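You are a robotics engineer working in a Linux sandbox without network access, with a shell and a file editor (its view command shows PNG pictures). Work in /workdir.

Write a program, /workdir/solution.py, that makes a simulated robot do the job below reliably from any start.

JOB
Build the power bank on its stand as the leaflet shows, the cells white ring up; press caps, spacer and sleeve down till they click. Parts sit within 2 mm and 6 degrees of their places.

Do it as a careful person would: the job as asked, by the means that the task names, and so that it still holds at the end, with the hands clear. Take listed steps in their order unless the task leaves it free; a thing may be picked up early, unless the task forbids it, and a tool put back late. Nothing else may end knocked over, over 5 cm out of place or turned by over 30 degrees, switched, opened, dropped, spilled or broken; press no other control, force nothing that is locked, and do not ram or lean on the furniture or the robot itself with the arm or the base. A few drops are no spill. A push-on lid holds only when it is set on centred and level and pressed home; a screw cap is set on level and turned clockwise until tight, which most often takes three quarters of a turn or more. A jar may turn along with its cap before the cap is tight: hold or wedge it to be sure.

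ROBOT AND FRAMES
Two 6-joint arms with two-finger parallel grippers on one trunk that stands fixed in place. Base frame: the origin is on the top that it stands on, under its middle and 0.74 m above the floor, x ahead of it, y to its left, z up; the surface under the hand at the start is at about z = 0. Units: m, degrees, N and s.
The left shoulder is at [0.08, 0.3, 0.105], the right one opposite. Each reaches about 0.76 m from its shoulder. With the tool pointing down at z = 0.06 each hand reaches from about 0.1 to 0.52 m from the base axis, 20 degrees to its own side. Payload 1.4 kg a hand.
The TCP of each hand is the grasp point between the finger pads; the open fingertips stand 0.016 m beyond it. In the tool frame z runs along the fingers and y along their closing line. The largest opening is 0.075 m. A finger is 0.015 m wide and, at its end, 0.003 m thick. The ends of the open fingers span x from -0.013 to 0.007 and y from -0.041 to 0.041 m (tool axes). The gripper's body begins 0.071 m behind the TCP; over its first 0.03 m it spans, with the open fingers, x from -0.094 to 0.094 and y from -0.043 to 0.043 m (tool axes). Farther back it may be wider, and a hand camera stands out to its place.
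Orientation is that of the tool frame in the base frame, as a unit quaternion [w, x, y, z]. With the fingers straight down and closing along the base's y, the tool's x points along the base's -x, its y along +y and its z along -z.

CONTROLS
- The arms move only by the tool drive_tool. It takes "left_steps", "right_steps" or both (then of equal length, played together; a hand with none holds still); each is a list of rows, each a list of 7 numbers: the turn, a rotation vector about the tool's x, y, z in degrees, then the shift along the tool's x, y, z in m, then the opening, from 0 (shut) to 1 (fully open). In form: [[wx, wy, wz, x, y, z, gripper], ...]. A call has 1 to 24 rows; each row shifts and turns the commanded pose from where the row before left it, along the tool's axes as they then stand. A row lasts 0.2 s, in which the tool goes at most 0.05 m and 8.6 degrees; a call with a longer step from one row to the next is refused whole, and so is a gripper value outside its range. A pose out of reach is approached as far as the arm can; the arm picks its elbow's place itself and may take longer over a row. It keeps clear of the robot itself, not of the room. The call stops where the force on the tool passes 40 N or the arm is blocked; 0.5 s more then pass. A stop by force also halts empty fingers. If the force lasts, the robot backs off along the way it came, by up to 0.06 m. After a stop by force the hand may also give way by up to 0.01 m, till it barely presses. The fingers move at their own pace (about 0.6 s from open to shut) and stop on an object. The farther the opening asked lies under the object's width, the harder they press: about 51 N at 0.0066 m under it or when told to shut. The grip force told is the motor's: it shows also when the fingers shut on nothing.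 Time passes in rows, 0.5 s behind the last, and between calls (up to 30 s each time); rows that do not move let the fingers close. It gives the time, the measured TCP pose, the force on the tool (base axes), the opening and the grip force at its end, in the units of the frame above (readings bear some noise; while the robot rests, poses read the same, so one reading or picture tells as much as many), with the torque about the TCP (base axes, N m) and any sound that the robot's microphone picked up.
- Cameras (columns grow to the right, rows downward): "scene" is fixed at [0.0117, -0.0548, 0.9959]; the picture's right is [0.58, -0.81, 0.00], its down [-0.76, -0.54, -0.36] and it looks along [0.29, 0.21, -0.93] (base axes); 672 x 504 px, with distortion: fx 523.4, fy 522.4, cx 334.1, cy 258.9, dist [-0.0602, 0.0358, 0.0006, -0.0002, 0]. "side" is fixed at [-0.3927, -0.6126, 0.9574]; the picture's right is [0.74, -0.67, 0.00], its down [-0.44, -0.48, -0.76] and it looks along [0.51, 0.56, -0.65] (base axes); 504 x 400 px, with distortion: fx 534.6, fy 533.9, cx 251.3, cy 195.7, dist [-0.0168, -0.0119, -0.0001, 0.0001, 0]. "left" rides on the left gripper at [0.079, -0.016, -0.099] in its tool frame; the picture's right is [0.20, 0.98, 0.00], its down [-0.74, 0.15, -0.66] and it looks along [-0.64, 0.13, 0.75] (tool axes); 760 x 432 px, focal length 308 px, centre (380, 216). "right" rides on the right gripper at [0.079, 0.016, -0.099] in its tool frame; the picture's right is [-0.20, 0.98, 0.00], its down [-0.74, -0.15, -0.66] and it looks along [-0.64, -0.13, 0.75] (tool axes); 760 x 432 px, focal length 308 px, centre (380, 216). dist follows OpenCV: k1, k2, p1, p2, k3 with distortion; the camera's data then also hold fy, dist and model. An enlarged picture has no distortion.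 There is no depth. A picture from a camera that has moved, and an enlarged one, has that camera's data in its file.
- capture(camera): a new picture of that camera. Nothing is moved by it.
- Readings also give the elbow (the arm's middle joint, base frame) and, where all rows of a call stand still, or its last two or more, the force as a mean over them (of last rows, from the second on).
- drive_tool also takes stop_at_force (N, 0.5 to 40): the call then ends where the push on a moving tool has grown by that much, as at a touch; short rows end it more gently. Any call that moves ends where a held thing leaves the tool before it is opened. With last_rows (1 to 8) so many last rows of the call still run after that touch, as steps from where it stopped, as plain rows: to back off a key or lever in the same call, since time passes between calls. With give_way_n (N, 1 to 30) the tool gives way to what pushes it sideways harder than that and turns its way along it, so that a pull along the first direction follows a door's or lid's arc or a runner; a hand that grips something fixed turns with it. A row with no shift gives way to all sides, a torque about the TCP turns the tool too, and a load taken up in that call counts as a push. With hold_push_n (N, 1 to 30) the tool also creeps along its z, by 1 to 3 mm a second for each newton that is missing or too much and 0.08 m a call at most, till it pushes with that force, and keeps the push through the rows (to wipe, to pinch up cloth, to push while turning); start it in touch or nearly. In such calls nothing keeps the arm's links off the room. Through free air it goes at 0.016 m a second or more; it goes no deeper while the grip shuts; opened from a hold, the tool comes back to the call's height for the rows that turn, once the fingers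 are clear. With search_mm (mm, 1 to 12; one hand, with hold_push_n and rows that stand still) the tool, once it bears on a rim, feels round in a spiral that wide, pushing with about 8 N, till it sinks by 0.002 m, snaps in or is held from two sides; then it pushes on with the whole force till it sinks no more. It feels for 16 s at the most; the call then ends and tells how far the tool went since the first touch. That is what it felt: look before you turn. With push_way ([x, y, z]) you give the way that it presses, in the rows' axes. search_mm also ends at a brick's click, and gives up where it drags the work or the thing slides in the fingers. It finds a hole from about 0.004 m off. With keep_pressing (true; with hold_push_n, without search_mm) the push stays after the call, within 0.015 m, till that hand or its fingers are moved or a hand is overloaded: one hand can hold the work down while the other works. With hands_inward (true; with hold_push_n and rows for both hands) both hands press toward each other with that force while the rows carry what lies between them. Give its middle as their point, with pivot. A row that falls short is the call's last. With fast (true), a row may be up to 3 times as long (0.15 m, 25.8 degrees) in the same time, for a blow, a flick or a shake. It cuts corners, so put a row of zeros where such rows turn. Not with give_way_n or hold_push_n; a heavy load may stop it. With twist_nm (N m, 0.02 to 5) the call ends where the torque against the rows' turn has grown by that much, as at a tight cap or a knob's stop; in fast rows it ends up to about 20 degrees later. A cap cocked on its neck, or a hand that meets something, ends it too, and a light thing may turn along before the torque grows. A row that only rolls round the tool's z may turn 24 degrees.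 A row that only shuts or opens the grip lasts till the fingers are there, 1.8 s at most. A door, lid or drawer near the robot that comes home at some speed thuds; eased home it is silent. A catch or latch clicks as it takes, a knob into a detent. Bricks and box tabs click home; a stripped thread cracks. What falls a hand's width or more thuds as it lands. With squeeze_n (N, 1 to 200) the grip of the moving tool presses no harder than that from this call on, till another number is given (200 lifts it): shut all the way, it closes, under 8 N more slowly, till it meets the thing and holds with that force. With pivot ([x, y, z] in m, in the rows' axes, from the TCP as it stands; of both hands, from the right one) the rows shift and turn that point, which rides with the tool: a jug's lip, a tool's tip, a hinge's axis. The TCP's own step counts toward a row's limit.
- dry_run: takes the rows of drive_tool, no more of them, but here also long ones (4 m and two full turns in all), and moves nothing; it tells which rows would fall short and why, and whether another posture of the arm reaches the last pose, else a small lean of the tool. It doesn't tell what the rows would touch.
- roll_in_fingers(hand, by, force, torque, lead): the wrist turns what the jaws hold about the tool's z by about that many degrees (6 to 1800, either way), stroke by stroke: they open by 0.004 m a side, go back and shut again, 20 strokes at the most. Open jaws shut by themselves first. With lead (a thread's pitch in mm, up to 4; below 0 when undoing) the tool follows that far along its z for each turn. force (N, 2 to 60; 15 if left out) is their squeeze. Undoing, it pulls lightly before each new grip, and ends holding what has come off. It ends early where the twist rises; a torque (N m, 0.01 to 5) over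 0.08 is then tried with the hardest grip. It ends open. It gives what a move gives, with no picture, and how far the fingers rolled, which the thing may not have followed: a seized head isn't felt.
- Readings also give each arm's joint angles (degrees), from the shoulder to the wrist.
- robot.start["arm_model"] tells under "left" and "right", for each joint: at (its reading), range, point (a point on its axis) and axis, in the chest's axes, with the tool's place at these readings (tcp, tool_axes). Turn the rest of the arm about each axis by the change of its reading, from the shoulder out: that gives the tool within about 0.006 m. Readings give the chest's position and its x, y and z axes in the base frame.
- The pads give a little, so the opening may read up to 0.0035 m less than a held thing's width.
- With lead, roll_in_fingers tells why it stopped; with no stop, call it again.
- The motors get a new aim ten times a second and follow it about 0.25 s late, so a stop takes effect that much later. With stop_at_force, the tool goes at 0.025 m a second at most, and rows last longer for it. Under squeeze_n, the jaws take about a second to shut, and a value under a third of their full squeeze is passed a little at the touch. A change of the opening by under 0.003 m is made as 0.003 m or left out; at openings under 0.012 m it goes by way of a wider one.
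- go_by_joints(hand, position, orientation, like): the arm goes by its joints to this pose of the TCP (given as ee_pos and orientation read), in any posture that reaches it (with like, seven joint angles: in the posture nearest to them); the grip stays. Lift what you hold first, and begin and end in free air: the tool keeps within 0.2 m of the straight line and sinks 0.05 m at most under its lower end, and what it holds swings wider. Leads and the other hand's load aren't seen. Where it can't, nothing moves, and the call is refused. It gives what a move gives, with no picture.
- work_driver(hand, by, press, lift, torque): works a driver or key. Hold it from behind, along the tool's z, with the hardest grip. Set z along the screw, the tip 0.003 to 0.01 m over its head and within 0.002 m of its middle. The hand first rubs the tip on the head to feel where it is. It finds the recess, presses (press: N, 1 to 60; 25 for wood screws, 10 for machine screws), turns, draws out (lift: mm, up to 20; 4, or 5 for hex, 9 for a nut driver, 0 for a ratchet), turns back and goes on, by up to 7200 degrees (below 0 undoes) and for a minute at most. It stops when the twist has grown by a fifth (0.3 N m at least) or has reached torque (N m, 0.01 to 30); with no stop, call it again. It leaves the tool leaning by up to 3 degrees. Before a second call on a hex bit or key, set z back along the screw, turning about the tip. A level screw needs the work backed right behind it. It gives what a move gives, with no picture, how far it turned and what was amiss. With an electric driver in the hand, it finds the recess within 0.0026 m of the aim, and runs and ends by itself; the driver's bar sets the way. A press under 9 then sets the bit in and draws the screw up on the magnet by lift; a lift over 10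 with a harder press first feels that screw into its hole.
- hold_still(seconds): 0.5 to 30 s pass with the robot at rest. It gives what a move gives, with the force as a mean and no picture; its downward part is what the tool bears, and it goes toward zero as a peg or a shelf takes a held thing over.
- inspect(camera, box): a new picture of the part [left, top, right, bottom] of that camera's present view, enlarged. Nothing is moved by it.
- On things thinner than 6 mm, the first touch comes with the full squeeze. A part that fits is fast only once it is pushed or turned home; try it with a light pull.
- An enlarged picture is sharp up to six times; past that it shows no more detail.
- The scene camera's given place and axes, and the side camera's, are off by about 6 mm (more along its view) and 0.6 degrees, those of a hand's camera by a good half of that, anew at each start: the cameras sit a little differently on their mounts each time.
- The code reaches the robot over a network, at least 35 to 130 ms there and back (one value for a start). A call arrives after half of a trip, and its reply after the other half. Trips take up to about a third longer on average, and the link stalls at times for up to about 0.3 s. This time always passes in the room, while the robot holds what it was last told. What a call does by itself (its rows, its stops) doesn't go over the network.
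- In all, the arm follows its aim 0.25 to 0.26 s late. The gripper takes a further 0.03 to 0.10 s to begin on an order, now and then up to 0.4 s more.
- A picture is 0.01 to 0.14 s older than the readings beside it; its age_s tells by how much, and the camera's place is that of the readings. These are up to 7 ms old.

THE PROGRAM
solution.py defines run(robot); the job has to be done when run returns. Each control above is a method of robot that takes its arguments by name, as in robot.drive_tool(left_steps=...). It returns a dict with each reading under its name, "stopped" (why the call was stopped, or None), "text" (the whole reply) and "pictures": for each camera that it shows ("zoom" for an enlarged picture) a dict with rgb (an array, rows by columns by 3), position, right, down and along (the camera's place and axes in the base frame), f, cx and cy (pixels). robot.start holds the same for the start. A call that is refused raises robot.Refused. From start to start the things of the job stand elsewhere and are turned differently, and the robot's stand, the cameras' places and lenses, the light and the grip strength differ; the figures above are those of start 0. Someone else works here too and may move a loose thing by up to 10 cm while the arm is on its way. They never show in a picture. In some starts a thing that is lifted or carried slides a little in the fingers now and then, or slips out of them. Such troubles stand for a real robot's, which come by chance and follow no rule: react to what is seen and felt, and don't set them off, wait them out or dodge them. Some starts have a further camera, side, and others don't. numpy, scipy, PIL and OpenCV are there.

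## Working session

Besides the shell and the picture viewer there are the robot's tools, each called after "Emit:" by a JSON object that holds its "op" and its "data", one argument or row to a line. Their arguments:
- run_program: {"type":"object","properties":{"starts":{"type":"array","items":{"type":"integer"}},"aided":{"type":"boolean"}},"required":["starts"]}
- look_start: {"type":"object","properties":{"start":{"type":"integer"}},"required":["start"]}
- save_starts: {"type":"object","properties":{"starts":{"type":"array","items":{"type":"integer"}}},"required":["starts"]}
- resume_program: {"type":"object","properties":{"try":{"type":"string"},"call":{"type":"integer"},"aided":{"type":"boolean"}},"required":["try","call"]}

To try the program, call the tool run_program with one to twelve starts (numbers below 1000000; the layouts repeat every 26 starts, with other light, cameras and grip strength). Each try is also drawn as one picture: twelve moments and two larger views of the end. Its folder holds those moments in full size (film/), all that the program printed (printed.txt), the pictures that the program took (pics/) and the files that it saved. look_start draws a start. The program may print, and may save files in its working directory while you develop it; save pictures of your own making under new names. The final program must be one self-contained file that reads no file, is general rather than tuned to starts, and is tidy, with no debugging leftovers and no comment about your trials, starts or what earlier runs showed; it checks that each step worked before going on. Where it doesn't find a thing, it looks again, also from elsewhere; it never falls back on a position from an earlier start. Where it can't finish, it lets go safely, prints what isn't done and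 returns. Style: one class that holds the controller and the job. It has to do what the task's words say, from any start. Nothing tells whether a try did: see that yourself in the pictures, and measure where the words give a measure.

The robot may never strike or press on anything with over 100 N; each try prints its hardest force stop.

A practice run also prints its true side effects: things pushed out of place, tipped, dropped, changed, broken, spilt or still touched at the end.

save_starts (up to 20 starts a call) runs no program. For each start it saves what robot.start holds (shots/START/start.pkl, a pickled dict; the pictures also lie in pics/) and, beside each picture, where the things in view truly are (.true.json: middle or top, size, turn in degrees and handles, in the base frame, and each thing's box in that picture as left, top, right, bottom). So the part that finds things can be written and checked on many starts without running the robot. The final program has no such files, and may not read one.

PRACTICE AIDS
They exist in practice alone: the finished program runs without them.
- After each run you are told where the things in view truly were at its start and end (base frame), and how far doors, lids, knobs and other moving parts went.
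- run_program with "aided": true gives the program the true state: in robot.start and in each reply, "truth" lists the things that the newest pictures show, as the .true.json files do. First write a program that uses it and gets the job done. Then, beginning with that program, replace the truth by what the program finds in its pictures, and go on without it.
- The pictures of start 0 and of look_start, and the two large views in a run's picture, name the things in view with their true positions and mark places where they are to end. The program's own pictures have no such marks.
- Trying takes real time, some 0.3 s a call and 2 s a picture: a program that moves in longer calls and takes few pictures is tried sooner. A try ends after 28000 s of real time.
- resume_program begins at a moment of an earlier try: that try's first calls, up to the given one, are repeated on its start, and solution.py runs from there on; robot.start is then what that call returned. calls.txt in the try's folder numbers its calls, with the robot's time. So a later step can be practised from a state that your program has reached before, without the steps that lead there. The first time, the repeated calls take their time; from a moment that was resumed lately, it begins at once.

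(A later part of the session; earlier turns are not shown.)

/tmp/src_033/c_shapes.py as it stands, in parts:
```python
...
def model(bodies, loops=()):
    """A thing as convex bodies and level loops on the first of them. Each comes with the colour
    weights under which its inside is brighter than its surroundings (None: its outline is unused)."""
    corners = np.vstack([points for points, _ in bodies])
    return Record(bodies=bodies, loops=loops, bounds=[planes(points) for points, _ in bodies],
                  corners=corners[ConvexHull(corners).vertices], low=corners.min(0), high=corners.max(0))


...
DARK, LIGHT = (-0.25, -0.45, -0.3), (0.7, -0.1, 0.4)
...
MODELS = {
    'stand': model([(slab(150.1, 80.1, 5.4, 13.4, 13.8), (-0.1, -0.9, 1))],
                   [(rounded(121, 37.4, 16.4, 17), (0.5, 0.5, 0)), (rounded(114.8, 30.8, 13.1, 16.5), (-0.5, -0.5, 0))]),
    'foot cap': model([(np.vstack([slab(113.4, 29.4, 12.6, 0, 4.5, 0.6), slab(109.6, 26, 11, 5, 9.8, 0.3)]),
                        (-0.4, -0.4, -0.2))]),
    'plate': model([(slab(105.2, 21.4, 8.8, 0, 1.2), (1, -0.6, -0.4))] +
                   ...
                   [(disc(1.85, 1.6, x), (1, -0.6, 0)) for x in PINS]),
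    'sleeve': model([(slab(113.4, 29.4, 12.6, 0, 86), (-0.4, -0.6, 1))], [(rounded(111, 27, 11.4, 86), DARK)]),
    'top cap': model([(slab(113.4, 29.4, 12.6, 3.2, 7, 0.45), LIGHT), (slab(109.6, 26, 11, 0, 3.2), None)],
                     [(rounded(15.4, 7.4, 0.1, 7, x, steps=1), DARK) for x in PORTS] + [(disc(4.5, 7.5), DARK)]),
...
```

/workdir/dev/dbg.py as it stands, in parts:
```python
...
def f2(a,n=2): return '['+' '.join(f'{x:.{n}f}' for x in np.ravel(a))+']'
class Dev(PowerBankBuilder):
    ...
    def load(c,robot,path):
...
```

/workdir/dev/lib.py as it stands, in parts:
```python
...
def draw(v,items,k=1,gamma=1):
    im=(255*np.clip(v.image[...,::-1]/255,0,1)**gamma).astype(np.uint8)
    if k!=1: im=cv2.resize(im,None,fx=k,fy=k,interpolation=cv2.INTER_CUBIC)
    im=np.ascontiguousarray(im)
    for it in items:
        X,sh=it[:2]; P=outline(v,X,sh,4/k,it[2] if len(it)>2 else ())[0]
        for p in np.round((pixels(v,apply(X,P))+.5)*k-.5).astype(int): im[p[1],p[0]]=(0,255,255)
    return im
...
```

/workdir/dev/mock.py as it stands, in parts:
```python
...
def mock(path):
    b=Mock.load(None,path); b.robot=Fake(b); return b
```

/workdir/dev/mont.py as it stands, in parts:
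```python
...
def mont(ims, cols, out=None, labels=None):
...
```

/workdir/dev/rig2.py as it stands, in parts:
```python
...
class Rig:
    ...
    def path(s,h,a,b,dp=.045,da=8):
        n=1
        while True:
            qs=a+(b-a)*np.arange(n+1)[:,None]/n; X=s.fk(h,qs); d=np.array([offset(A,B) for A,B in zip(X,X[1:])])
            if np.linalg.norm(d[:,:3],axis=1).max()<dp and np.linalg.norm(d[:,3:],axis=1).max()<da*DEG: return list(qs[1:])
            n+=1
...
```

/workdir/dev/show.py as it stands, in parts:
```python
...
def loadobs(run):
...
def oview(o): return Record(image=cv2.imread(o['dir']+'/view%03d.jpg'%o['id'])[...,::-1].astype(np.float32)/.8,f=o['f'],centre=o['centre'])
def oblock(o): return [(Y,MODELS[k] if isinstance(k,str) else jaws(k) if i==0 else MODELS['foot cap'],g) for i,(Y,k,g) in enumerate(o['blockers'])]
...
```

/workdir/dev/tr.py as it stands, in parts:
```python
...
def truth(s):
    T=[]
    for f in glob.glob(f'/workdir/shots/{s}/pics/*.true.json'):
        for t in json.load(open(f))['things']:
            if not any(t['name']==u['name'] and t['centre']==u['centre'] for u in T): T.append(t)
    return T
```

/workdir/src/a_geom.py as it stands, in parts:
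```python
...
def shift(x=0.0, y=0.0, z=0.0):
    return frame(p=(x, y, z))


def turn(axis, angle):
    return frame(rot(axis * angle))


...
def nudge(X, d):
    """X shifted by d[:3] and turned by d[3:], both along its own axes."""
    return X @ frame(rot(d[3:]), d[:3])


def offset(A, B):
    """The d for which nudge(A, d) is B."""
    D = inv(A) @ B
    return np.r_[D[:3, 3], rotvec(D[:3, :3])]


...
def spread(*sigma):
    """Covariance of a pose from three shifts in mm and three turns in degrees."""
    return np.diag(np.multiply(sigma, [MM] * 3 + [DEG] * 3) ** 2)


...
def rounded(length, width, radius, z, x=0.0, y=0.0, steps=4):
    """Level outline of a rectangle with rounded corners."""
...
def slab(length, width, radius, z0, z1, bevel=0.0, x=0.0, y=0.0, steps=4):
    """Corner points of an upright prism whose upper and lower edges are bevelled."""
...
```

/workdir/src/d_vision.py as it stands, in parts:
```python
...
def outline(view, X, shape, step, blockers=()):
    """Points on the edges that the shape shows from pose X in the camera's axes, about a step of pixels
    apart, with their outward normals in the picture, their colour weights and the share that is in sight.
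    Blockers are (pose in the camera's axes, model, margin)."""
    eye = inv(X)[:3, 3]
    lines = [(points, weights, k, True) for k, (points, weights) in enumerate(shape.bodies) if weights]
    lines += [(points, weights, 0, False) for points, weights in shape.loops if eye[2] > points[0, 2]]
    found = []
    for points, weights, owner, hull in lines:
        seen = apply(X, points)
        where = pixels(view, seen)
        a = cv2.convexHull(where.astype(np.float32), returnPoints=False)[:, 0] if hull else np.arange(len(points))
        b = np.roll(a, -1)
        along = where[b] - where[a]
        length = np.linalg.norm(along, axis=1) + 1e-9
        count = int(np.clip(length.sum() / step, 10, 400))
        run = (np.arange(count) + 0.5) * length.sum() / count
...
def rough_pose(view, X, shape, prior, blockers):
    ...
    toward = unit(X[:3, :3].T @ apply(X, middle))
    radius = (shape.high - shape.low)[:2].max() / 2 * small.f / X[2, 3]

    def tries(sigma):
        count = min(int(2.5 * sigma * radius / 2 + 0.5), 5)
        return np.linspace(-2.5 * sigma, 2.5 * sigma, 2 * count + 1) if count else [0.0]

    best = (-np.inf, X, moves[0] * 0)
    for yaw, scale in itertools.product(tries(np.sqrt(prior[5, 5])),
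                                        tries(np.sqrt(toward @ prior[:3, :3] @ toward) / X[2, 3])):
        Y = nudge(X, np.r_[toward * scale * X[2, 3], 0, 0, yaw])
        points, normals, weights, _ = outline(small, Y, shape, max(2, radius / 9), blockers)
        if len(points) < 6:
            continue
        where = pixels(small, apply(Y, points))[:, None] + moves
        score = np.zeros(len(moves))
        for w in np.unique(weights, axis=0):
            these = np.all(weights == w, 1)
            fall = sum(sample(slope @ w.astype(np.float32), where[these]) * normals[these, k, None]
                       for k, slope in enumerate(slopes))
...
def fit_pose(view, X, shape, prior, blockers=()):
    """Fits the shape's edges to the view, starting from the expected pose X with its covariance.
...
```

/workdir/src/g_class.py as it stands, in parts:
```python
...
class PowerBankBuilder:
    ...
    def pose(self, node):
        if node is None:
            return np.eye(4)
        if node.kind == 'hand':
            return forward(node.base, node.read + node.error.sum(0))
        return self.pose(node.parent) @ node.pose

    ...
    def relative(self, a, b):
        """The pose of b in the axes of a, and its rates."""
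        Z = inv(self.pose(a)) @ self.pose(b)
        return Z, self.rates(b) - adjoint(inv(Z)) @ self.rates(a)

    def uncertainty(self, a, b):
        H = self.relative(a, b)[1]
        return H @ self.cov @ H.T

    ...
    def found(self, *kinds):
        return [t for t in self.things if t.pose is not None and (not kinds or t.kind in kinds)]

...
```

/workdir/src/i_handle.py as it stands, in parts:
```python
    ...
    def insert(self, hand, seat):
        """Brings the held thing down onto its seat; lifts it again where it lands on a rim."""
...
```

```bash
cd /workdir; export OMP_NUM_THREADS=1; cp -r src /tmp/src_034; python3 - <<'E'
import re
def sub(f,a,b):
    s=open('src/'+f).read(); assert s.count(a)==1,(f,a,s.count(a)); open('src/'+f,'w').write(s.replace(a,b))
sub('c_shapes.py',"""    'sleeve': model([(slab(113.4, 29.4, 12.6, 0, 86), (-0.4, -0.6, 1))], [(rounded(111, 27, 11.4, 86), DARK)]),
""","""    'sleeve': model([(slab(113.4, 29.4, 12.6, 0, 86), (-0.4, -0.6, 1))] +
                    [(slab(60.4, 0.1, 0.01, 35.7, 54, y=y, steps=1), (0.6, 0, -0.6)) for y in (-14.65, 14.65)],
                    [(rounded(111, 27, 11.4, z), DARK) for z in (0, 86)]),
""")
sub('d_vision.py',"""    lines += [(points, weights, 0, False) for points, weights in shape.loops if eye[2] > points[0, 2]]
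""","""    lines += [(points, weights, 0, False) for points, weights in shape.loops
              if (eye[2] > points[0, 2]) == (points[0, 2] > 0)]
""")
sub('d_vision.py',"""    for yaw, scale in itertools.product(tries(np.sqrt(prior[5, 5])),
                                        tries(np.sqrt(toward @ prior[:3, :3] @ toward) / X[2, 3])):
        Y = nudge(X, np.r_[toward * scale * X[2, 3], 0, 0, yaw])
""","""    variances, axes = np.linalg.eigh(prior[3:, 3:])
    for angle, scale in itertools.product(tries(np.sqrt(variances[-1])),
                                          tries(np.sqrt(toward @ prior[:3, :3] @ toward) / X[2, 3])):
        Y = nudge(X, np.r_[toward * scale * X[2, 3], axes[:, -1] * angle])
""")
E
cat > /tmp/m.py <<'E'
import sys; sys.path.insert(0,'/workdir/dev')
from show import *
U=np.array([MM]*3+[DEG]*3)
EE=shift(z=.086)@turn(EY,np.pi)
ims=[]
for run in ('034_start4','034_start1','034_start9','034_start17'):
  for o in [o for o in loadobs('/workdir/runs/'+run) if o['kind']=='sleeve' and 36<o['n']<50]:
    v=oview(o); out=[]
    for T in (np.eye(4),EE):
        pr=spread(5,5,5,1.5,3,1.5) if v.f<400 else spread(1.5,1.5,1.5,.7,.7,.7)
        f=fit_pose(v,o['Z']@T,MODELS['sleeve'],pr,oblock(o)[:1]*(v.f<1000)); out.append(f)
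    print(run,o['n'],int(v.f),'old %.2f'%o['fit'].match,*['%.2f'%f.match for f in out],(offset(o['Z'],max(out,key=lambda f:f.match).pose@(EE if out[1].match>out[0].match else np.eye(4)))/U).round(1))
for run in ('033_start7','033_start21','033_start10'):
  r=[]
  for o in [o for o in loadobs('/workdir/runs/'+run) if o['kind']=='sleeve' and 36<o['n'] and o['fit']]:
    v=oview(o); f=fit_pose(v,o['Z'],MODELS['sleeve'],spread(1.5,1.5,1.5,.7,.7,.7),oblock(o)); r.append('%.2f/%.2f/%.1f'%(o['fit'].match,f.match,np.linalg.norm(offset(o['fit'].pose,f.pose)[:3])*1e3))
  print(run,*r)
E
python3 /tmp/m.py
```

```text
034_start4 39 3371 old 0.99 0.77 0.94 [ 0.4  0.8 -0.9  0.1 -0.1 -0.3]
034_start4 42 307 old 0.83 0.87 0.69 [ 2.5  4.7  0.4  0.2 -0.4  0.5]
034_start4 44 516 old 0.94 0.94 0.75 [-0.5  0.5 -0.  -0.1 -0.   0.1]
034_start1 39 2241 old 0.99 0.88 0.71 [ 0.2 -0.3 -0.   0.4  0.1  0.2]
034_start1 41 307 old 1.00 1.00 0.82 [-3.  -0.2 -0.4  0.2 -0.1 -0. ]
034_start1 43 483 old 0.83 0.88 0.69 [ 0.4  0.1  0.4 -0.  -0.1 -0.1]
034_start9 39 2570 old 1.00 0.87 0.73 [ 0.2  0.3 -0.2 -0.4 -0.1 -0.1]
034_start9 42 307 old 0.87 0.68 0.89 [ 0.7  7.6 -1.5  0.2 -0.3 -0. ]
034_start9 44 523 old 0.42 0.36 0.56 [ 0.4  1.2 -3.4  0.1 -0.2 -0.1]
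034_start17 39 2289 old 1.00 0.80 0.96 [ 0.2 -0.1 -0.   0.1 -0.1 -0. ]
034_start17 42 307 old 0.52 0.43 0.53 [-1.   5.2 13.5 -1.   0.   0.1]Traceback (most recent call last):
  File "/tmp/m.py", line 16, in <module>
    v=oview(o); f=fit_pose(v,o['Z'],MODELS['sleeve'],spread(1.5,1.5,1.5,.7,.7,.7),oblock(o)); r.append('%.2f/%.2f/%.1f'%(o['fit'].match,f.match,np.linalg.norm(offset(o['fit'].pose,f.pose)[:3])*1e3))
                                                                                                                                        ^^^^^^^
AttributeError: 'NoneType' object has no attribute 'match'
```

```bash
cd /workdir; export OMP_NUM_THREADS=1; cat > /tmp/m.py <<'E'
import sys; sys.path.insert(0,'/workdir/dev')
from show import *
U=np.array([MM]*3+[DEG]*3)
EE=shift(z=.086)@turn(EY,np.pi)
o=[o for o in loadobs('/workdir/runs/034_start17') if o['n']==42][0]; v=oview(o); S=MODELS['sleeve']; ims=[]
for T in (np.eye(4),EE):
    Z=o['Z']@T; pr=spread(5,5,5,1.5,3,1.5)
    f=fit_pose(v,Z,S,pr,oblock(o)[:1]); print(f.match,(offset(Z,f.pose)/U).round(1))
    for X in (Z,f.pose): ims.append(draw(v,[(X,S,oblock(o)[:1])],2,.7)[:520,540:1200])
mont(ims,4,'/workdir/v/a.png')
E
python3 /tmp/m.py
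```

```text
0.43010752688172044 [-2.8  1.4 11.7 -1.7  0.2 -0.1]
0.5265017667844523 [  1.    6.7 -13.5   1.    0.   -0.1]
```

View /workdir/v/a.png

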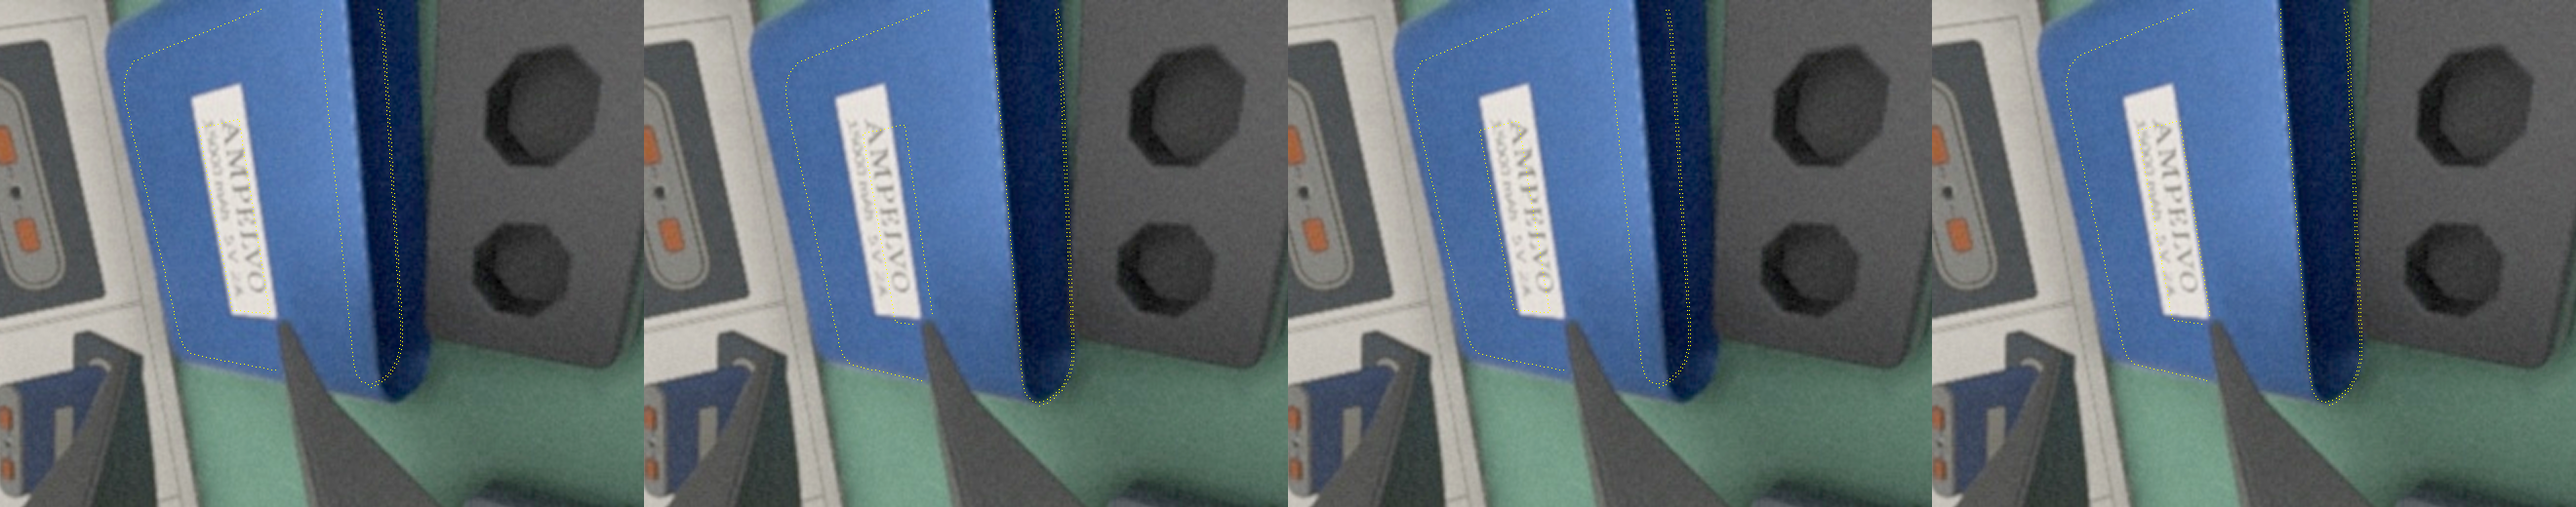

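```bash
cd /workdir; export OMP_NUM_THREADS=1; cat > /tmp/m.py <<'E'
import sys; sys.path.insert(0,'/workdir/dev')
from show import *
from mock import *
U=np.array([MM]*3+[DEG]*3)
EE=shift(z=.086)@turn(EY,np.pi)
o=[o for o in loadobs('/workdir/runs/034_start17') if o['n']==42][0]; v=oview(o); S=MODELS['sleeve']; ims=[]
Z=o['Z']
for s in (8,12,16):
  for T in (np.eye(4),EE):
    f=fit_pose(v,Z@T,S,spread(s,s,s,3,3,3),oblock(o)[:1]); print(s,f.match,(offset(Z,f.pose@T)/U).round(1),(f.pose@T)[:3,3]-Z[:3,3])
b=mock('/workdir/runs/034_start17/state_survey.pkl')
M=[]
with open('/workdir/runs/034_start17/moves.pkl','rb') as f:
    while True:
        try: M.append(pickle.load(f))
        except EOFError: break
h=b.hands[1]; t=b.found('sleeve')[0]
print(b.pose(t), 'err',h.error[0]/DEG, np.sqrt(np.diag(b.cov)[h.slot][:6])/DEG)
h.read=M[-1]['r1']; print(h.read/DEG)
print(np.sqrt(np.diag(b.uncertainty(h.camera,t)))/U)
print([ (t['centre'],t['yaw']) for t in truth(17) if 'sleeve' in t['name']])
print(b.pose(h.camera), b.relative(h.camera,t)[0]@EE, Z)
E
python3 /tmp/m.py; cat runs/034_start17/printed.txt | tail
```

```text
8 0.7735191637630662 [ 6.7 19.4 20.9  1.1 -0.4  0.6] [-0.001  0.006 -0.029]
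8 0.5403508771929825 [ 3.5 13.5 17.7  0.3 -0.2  0.5] [ 0.001  0.006 -0.022]
12 0.7777777777777778 [ 7.1 19.8 21.5  0.9  0.2 -0.2] [-0.001  0.006 -0.029]
12 0.6188811188811189 [ 7.  19.7 21.3  0.9 -0.3  0.4] [-0.001  0.006 -0.029]
16 0.8055555555555556 [ 7.1 20.  21.7  0.8  0.1 -0.1] [-0.001  0.006 -0.03 ]
16 0.627177700348432 [ 7.1 19.8 21.6  0.7 -0.3  0.3] [-0.001  0.006 -0.029]
[[-0.084  0.003  0.996  0.389]
 [ 0.996 -0.002  0.084 -0.1  ]
 [ 0.002  1.    -0.002  0.015]
 [ 0.     0.     0.     1.   ]] err [-0.096 -2.779  0.458  5.552 -2.194 -3.399] [0.864 0.852 1.124 0.841 0.481 1.215]
[ 56.2  19.4  15.   34.9 -41.1 -36.4]
[5.192 2.033 2.316 0.674 0.407 0.718]
[([0.428, -0.094, 0.015], -85.0)]
[[-0.681 -0.273  0.679  0.283]
 [ 0.137  0.864  0.485 -0.137]
 [-0.72   0.423 -0.551  0.171]
 [ 0.     0.     0.     1.   ]] [[-0.192 -0.722  0.665 -0.012]
 [-0.885  0.421  0.201 -0.08 ]
 [-0.424 -0.55  -0.719  0.239]
 [ 0.     0.     0.     1.   ]] [[-0.192 -0.721  0.666 -0.012]
 [-0.885  0.421  0.201 -0.08 ]
 [-0.425 -0.55  -0.718  0.239]
 [ 0.     0.     0.     1.   ]]
the sleeve is not where it was
```

```bash
cd /workdir; export OMP_NUM_THREADS=1; cat dev/ana.py | head -40; cat > /tmp/m.py <<'E'
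import sys; sys.path.insert(0,'/workdir/dev')
from show import *
from mock import *
U=np.array([MM]*3+[DEG]*3)
for run in ('034_start17','034_start9','034_start4','034_start1','033_start3','033_start7','033_start10','033_start21'):
    b=Dev.load(None,f'/workdir/runs/{run}/state_survey.pkl')
    last=sorted(glob.glob(f'/workdir/runs/{run}/state_*.pkl'),key=os.path.getmtime)[-1]; e=Dev.load(None,last)
    for h,g in zip(b.hands,e.hands):
        print(run[4:],h.name[0],f2(h.error[0]/DEG,1),'cam',f2(h.camera.pose[:3,3]*1e3,1),'sd',f2(np.sqrt(np.diag(b.cov)[h.camera.slot])[:3]*1e3,1),'end',f2(g.error[0]/DEG,1) if '033' in run else '')
E
python3 /tmp/m.py; grep -E "kept" runs/034_start17/log.txt | head -40 | cut -c1-100
```

```text
from dbg import *
def compare(b,s,show=True):
    T=[t for t in truth(s%26) if t['name'] in KIND]; A=[];B=[];N=[]
    for t in b.found():
        X=b.pose(t); c=apply(X,(t.shape.low+t.shape.high)/2)
        C=[u for u in T if KIND[u['name']]==t.kind]
        if not C: continue
        u=min(C,key=lambda u:np.linalg.norm(c-u['centre'])); A.append(c);B.append(u['centre']);N.append((t.kind,((yaw_of(X)/DEG-u['yaw']+90)%180-90)*(t.kind!='cell')))
    A=np.array(A);B=np.array(B); ok=np.linalg.norm(A-B,axis=1)<.05
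    a=A[:,0]+1j*A[:,1]; c=B[:,0]+1j*B[:,1]; r=np.sum((c[ok]-c[ok].mean())*np.conj(a[ok]-a[ok].mean())); r/=abs(r)
    e=((a-a[ok].mean())*r+c[ok].mean()-c)*1e3
    print(s,'shift',f2((A-B)[ok].mean(0)*1e3,0),'rot %.1f'%(np.angle(r)/DEG),'rms %.1f'%np.sqrt(np.mean(abs(e[ok])**2)),'bad',[(n[0],round(abs(x)),round(n[1]+np.angle(r)/DEG*(n[0]!='cell'))) for n,x in zip(N,e) if abs(x)>4 or abs(n[1]+np.angle(r)/DEG*(n[0]!='cell'))>3],'missing',[t.kind for t in b.things if t.pose is None])
def hmap(b,k=2):
    F=distance_field(b.heights); h=(F<=0.001).sum(-1)
    im=cv2.applyColorMap(np.clip(h*12,0,255).astype(np.uint8),cv2.COLORMAP_JET); im[h==0]=0
    im=cv2.resize(im,None,fx=k,fy=k,interpolation=0)
    for t in b.found():
        p=(apply(b.pose(t),t.shape.corners)[:,:2]-BENCH[0])/GRID*k
        cv2.polylines(im,[cv2.convexHull(p[:,::-1].astype(np.int32))],True,(255,255,255),1)
    return im[::-1,::-1].copy()
start17 l [-0.7 -0.4 0.0 -1.4 1.4 -1.2] cam [79.9 -15.1 -101.1] sd [0.7 0.7 0.2] end 
start17 r [-0.1 -2.8 0.5 5.6 -2.2 -3.4] cam [77.5 17.6 -97.3] sd [0.8 0.7 0.2] end 
start9 l [0.7 -0.4 0.7 2.0 0.6 0.6] cam [75.6 -18.8 -95.8] sd [0.7 0.7 0.2] end 
start9 r [0.2 -1.2 0.7 -0.5 1.2 4.0] cam [82.4 13.2 -97.8] sd [0.7 0.7 0.1] end 
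start4 l [2.6 0.2 -0.6 0.0 -1.7 -6.1] cam [79.2 -18.6 -104.2] sd [0.7 0.7 0.2] end 
start4 r [0.9 -1.6 0.8 -5.8 0.2 -3.9] cam [79.9 19.6 -99.1] sd [0.7 0.7 0.2] end 
start1 l [0.2 -0.3 -0.1 -1.2 -2.5 3.4] cam [74.5 -15.1 -94.3] sd [0.7 0.7 0.1] end 
start1 r [-0.5 0.5 -0.6 -0.4 -1.5 0.0] cam [80.4 18.2 -104.0] sd [0.7 0.7 0.2] end 
start3 l [-1.0 -0.4 0.2 0.2 0.2 -1.6] cam [71.2 -12.3 -92.4] sd [0.6 0.6 0.1] end [-0.7 0.3 -0.0 0.3 0.1 -1.3]
start3 r [-1.0 0.3 0.2 1.5 -0.8 0.8] cam [80.1 17.2 -101.0] sd [3.3 3.2 3.6] end [-0.7 0.1 1.0 1.8 -1.0 1.0]
start7 l [1.2 -0.3 0.5 1.8 -0.9 0.3] cam [78.7 -16.0 -99.6] sd [0.7 0.7 0.2] end [1.3 0.5 0.0 1.9 -0.7 0.6]
start7 r [1.4 -1.8 1.0 -1.2 0.0 5.2] cam [83.8 19.8 -102.6] sd [0.7 0.7 0.2] end [0.9 -0.8 1.1 -1.4 0.4 4.4]
start10 l [0.8 0.0 -0.3 0.3 -1.3 -2.9] cam [81.0 -16.5 -99.0] sd [0.7 0.7 0.2] end [1.0 0.5 -0.7 0.3 -1.1 -3.1]
start10 r [-0.4 -1.7 1.2 -1.5 2.7 -0.2] cam [76.9 16.2 -99.1] sd [0.7 0.7 0.2] end [-0.5 -0.0 1.0 -1.8 2.7 -0.9]
start21 l [-2.6 -0.8 0.4 -0.4 1.3 1.5] cam [82.0 -19.3 -103.7] sd [0.7 0.7 0.2] end [-2.4 -0.1 0.1 -0.4 1.3 1.2]
start21 r [-0.1 -0.9 1.8 3.1 -0.3 -0.9] cam [73.8 18.1 -95.0] sd [0.7 0.6 0.2] end [-1.1 -0.1 1.4 3.6 -0.2 -1.8]
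36 observe stand kept f307 OK m1.00 s0.65 [-4.9 22.5 1.9 1.6 0.3 -0.2]
36 observe stand kept f307 NO None
36 observe stand kept f307 OK m0.94 s1.00 [-1.7 1.9 -1.0 0.5 0.2 -0.5]
36 observe stand kept f307 OK m0.67 s0.47 [7.2 0.1 23.3 -0.0 -4.0 -2.8]
36 observe plate kept f307 OK m1.00 s1.00 [0.6 1.0 1.3 0.3 -0.1 0.0]
36 observe plate kept f307 OK m1.00 s1.00 [-0.8 -1.5 -0.9 0.4 -0.0 -0.2]
36 observe plate kept f307 NO None
36 observe sleeve kept f307 OK m0.89 s0.13 [-0.1 0.2 -0.3 -0.2 -0.1 -0.0]
36 observe sleeve kept f307 OK m0.84 s0.46 [-12.9 20.0 32.7 -3.3 -3.9 0.7]
36 observe sleeve kept f307 OK m0.81 s0.93 [-0.8 1.1 -1.2 0.2 -0.3 0.1]
36 observe sleeve kept f307 OK m0.76 s0.60 [21.4 -24.0 -4.2 1.2 0.0 1.1]
36 observe top cap kept f307 OK m1.00 s0.13 [-0.6 -0.6 0.3 0.1 0.1 0.2]
36 observe top cap kept f307 NO m0.20 s1.00 [-3.5 3.5 3.9 0.2 -0.0 0.3]
36 observe bridge kept f307 OK m1.00 s0.95 [1.1 -0.4 -3.2 0.1 -0.0 0.1]
36 observe bridge kept f307 NO m0.05 s0.37 [-0.4 0.7 0.5 0.0 -0.0 0.1]
36 observe bridge kept f307 OK m1.00 s0.72 [0.0 -0.1 0.3 -0.0 0.1 0.1]
36 observe bridge kept f307 NO m0.38 s1.00 [-0.3 0.7 2.2 0.2 -0.7 0.1]
36 observe board kept f307 OK m0.73 s0.77 [0.2 0.0 -0.4 0.2 0.1 0.0]
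36 observe board kept f307 OK m0.97 s1.00 [0.2 -0.1 -1.2 0.2 0.2 0.0]
36 observe board kept f307 NO None
36 observe spacer kept f307 OK m0.75 s0.91 [-0.1 -0.5 0.9 0.2 0.2 -0.0]
36 observe spacer kept f307 NO m0.09 s0.47 [-1.8 -1.1 0.5 0.1 -0.1 0.3]
36 observe foot cap kept f307 OK m1.00 s0.56 [0.2 -0.0 -0.1 -0.0 -0.0 -0.0]
36 observe foot cap kept f307 OK m1.00 s0.70 [0.1 -0.3 -0.7 0.1 0.2 0.2]
36 observe foot cap kept f307 NO None
36 observe dust cap kept f307 OK m0.90 s1.00 [-0.1 -0.0 -0.0 -0.0 -0.1 -0.0]
36 observe dust cap kept f307 NO m0.00 s1.00 [0.0 0.0 0.0 0.0 0.0 0.0]
36 observe dust cap kept f307 OK m1.00 s1.00 [-0.2 0.0 0.1 -0.0 -0.0 -0.1]
36 observe dust cap kept f307 NO None
36 observe cell kept f307 OK m0.76 s0.45 [0.0 -0.1 0.2 -0.0 0.0 0.0]
36 observe cell kept f307 NO None
36 observe cell kept f307 OK m0.98 s1.00 [0.2 -0.2 0.1 -0.2 0.2 0.0]
36 observe cell kept f307 NO m0.10 s0.63 [-0.8 0.4 1.5 -0.1 0.1 0.0]
36 observe cell kept f307 NO m0.00 s1.00 [0.0 -0.0 0.0 -0.0 -0.0 -0.0]
36 observe cell kept f307 NO None
36 observe cell kept f307 NO m0.21 s1.00 [-2.7 0.3 0.6 0.1 -0.3 -0.2]
36 observe cell kept f307 NO None
36 observe cell kept f307 OK m0.94 s0.94 [0.0 -0.1 -0.5 0.0 -0.0 -0.0]
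36 observe cell kept f307 NO None
36 observe cell kept f307 NO m0.37 s1.00 [-5.2 -6.5 4.4 0.6 -0.0 0.7]
```

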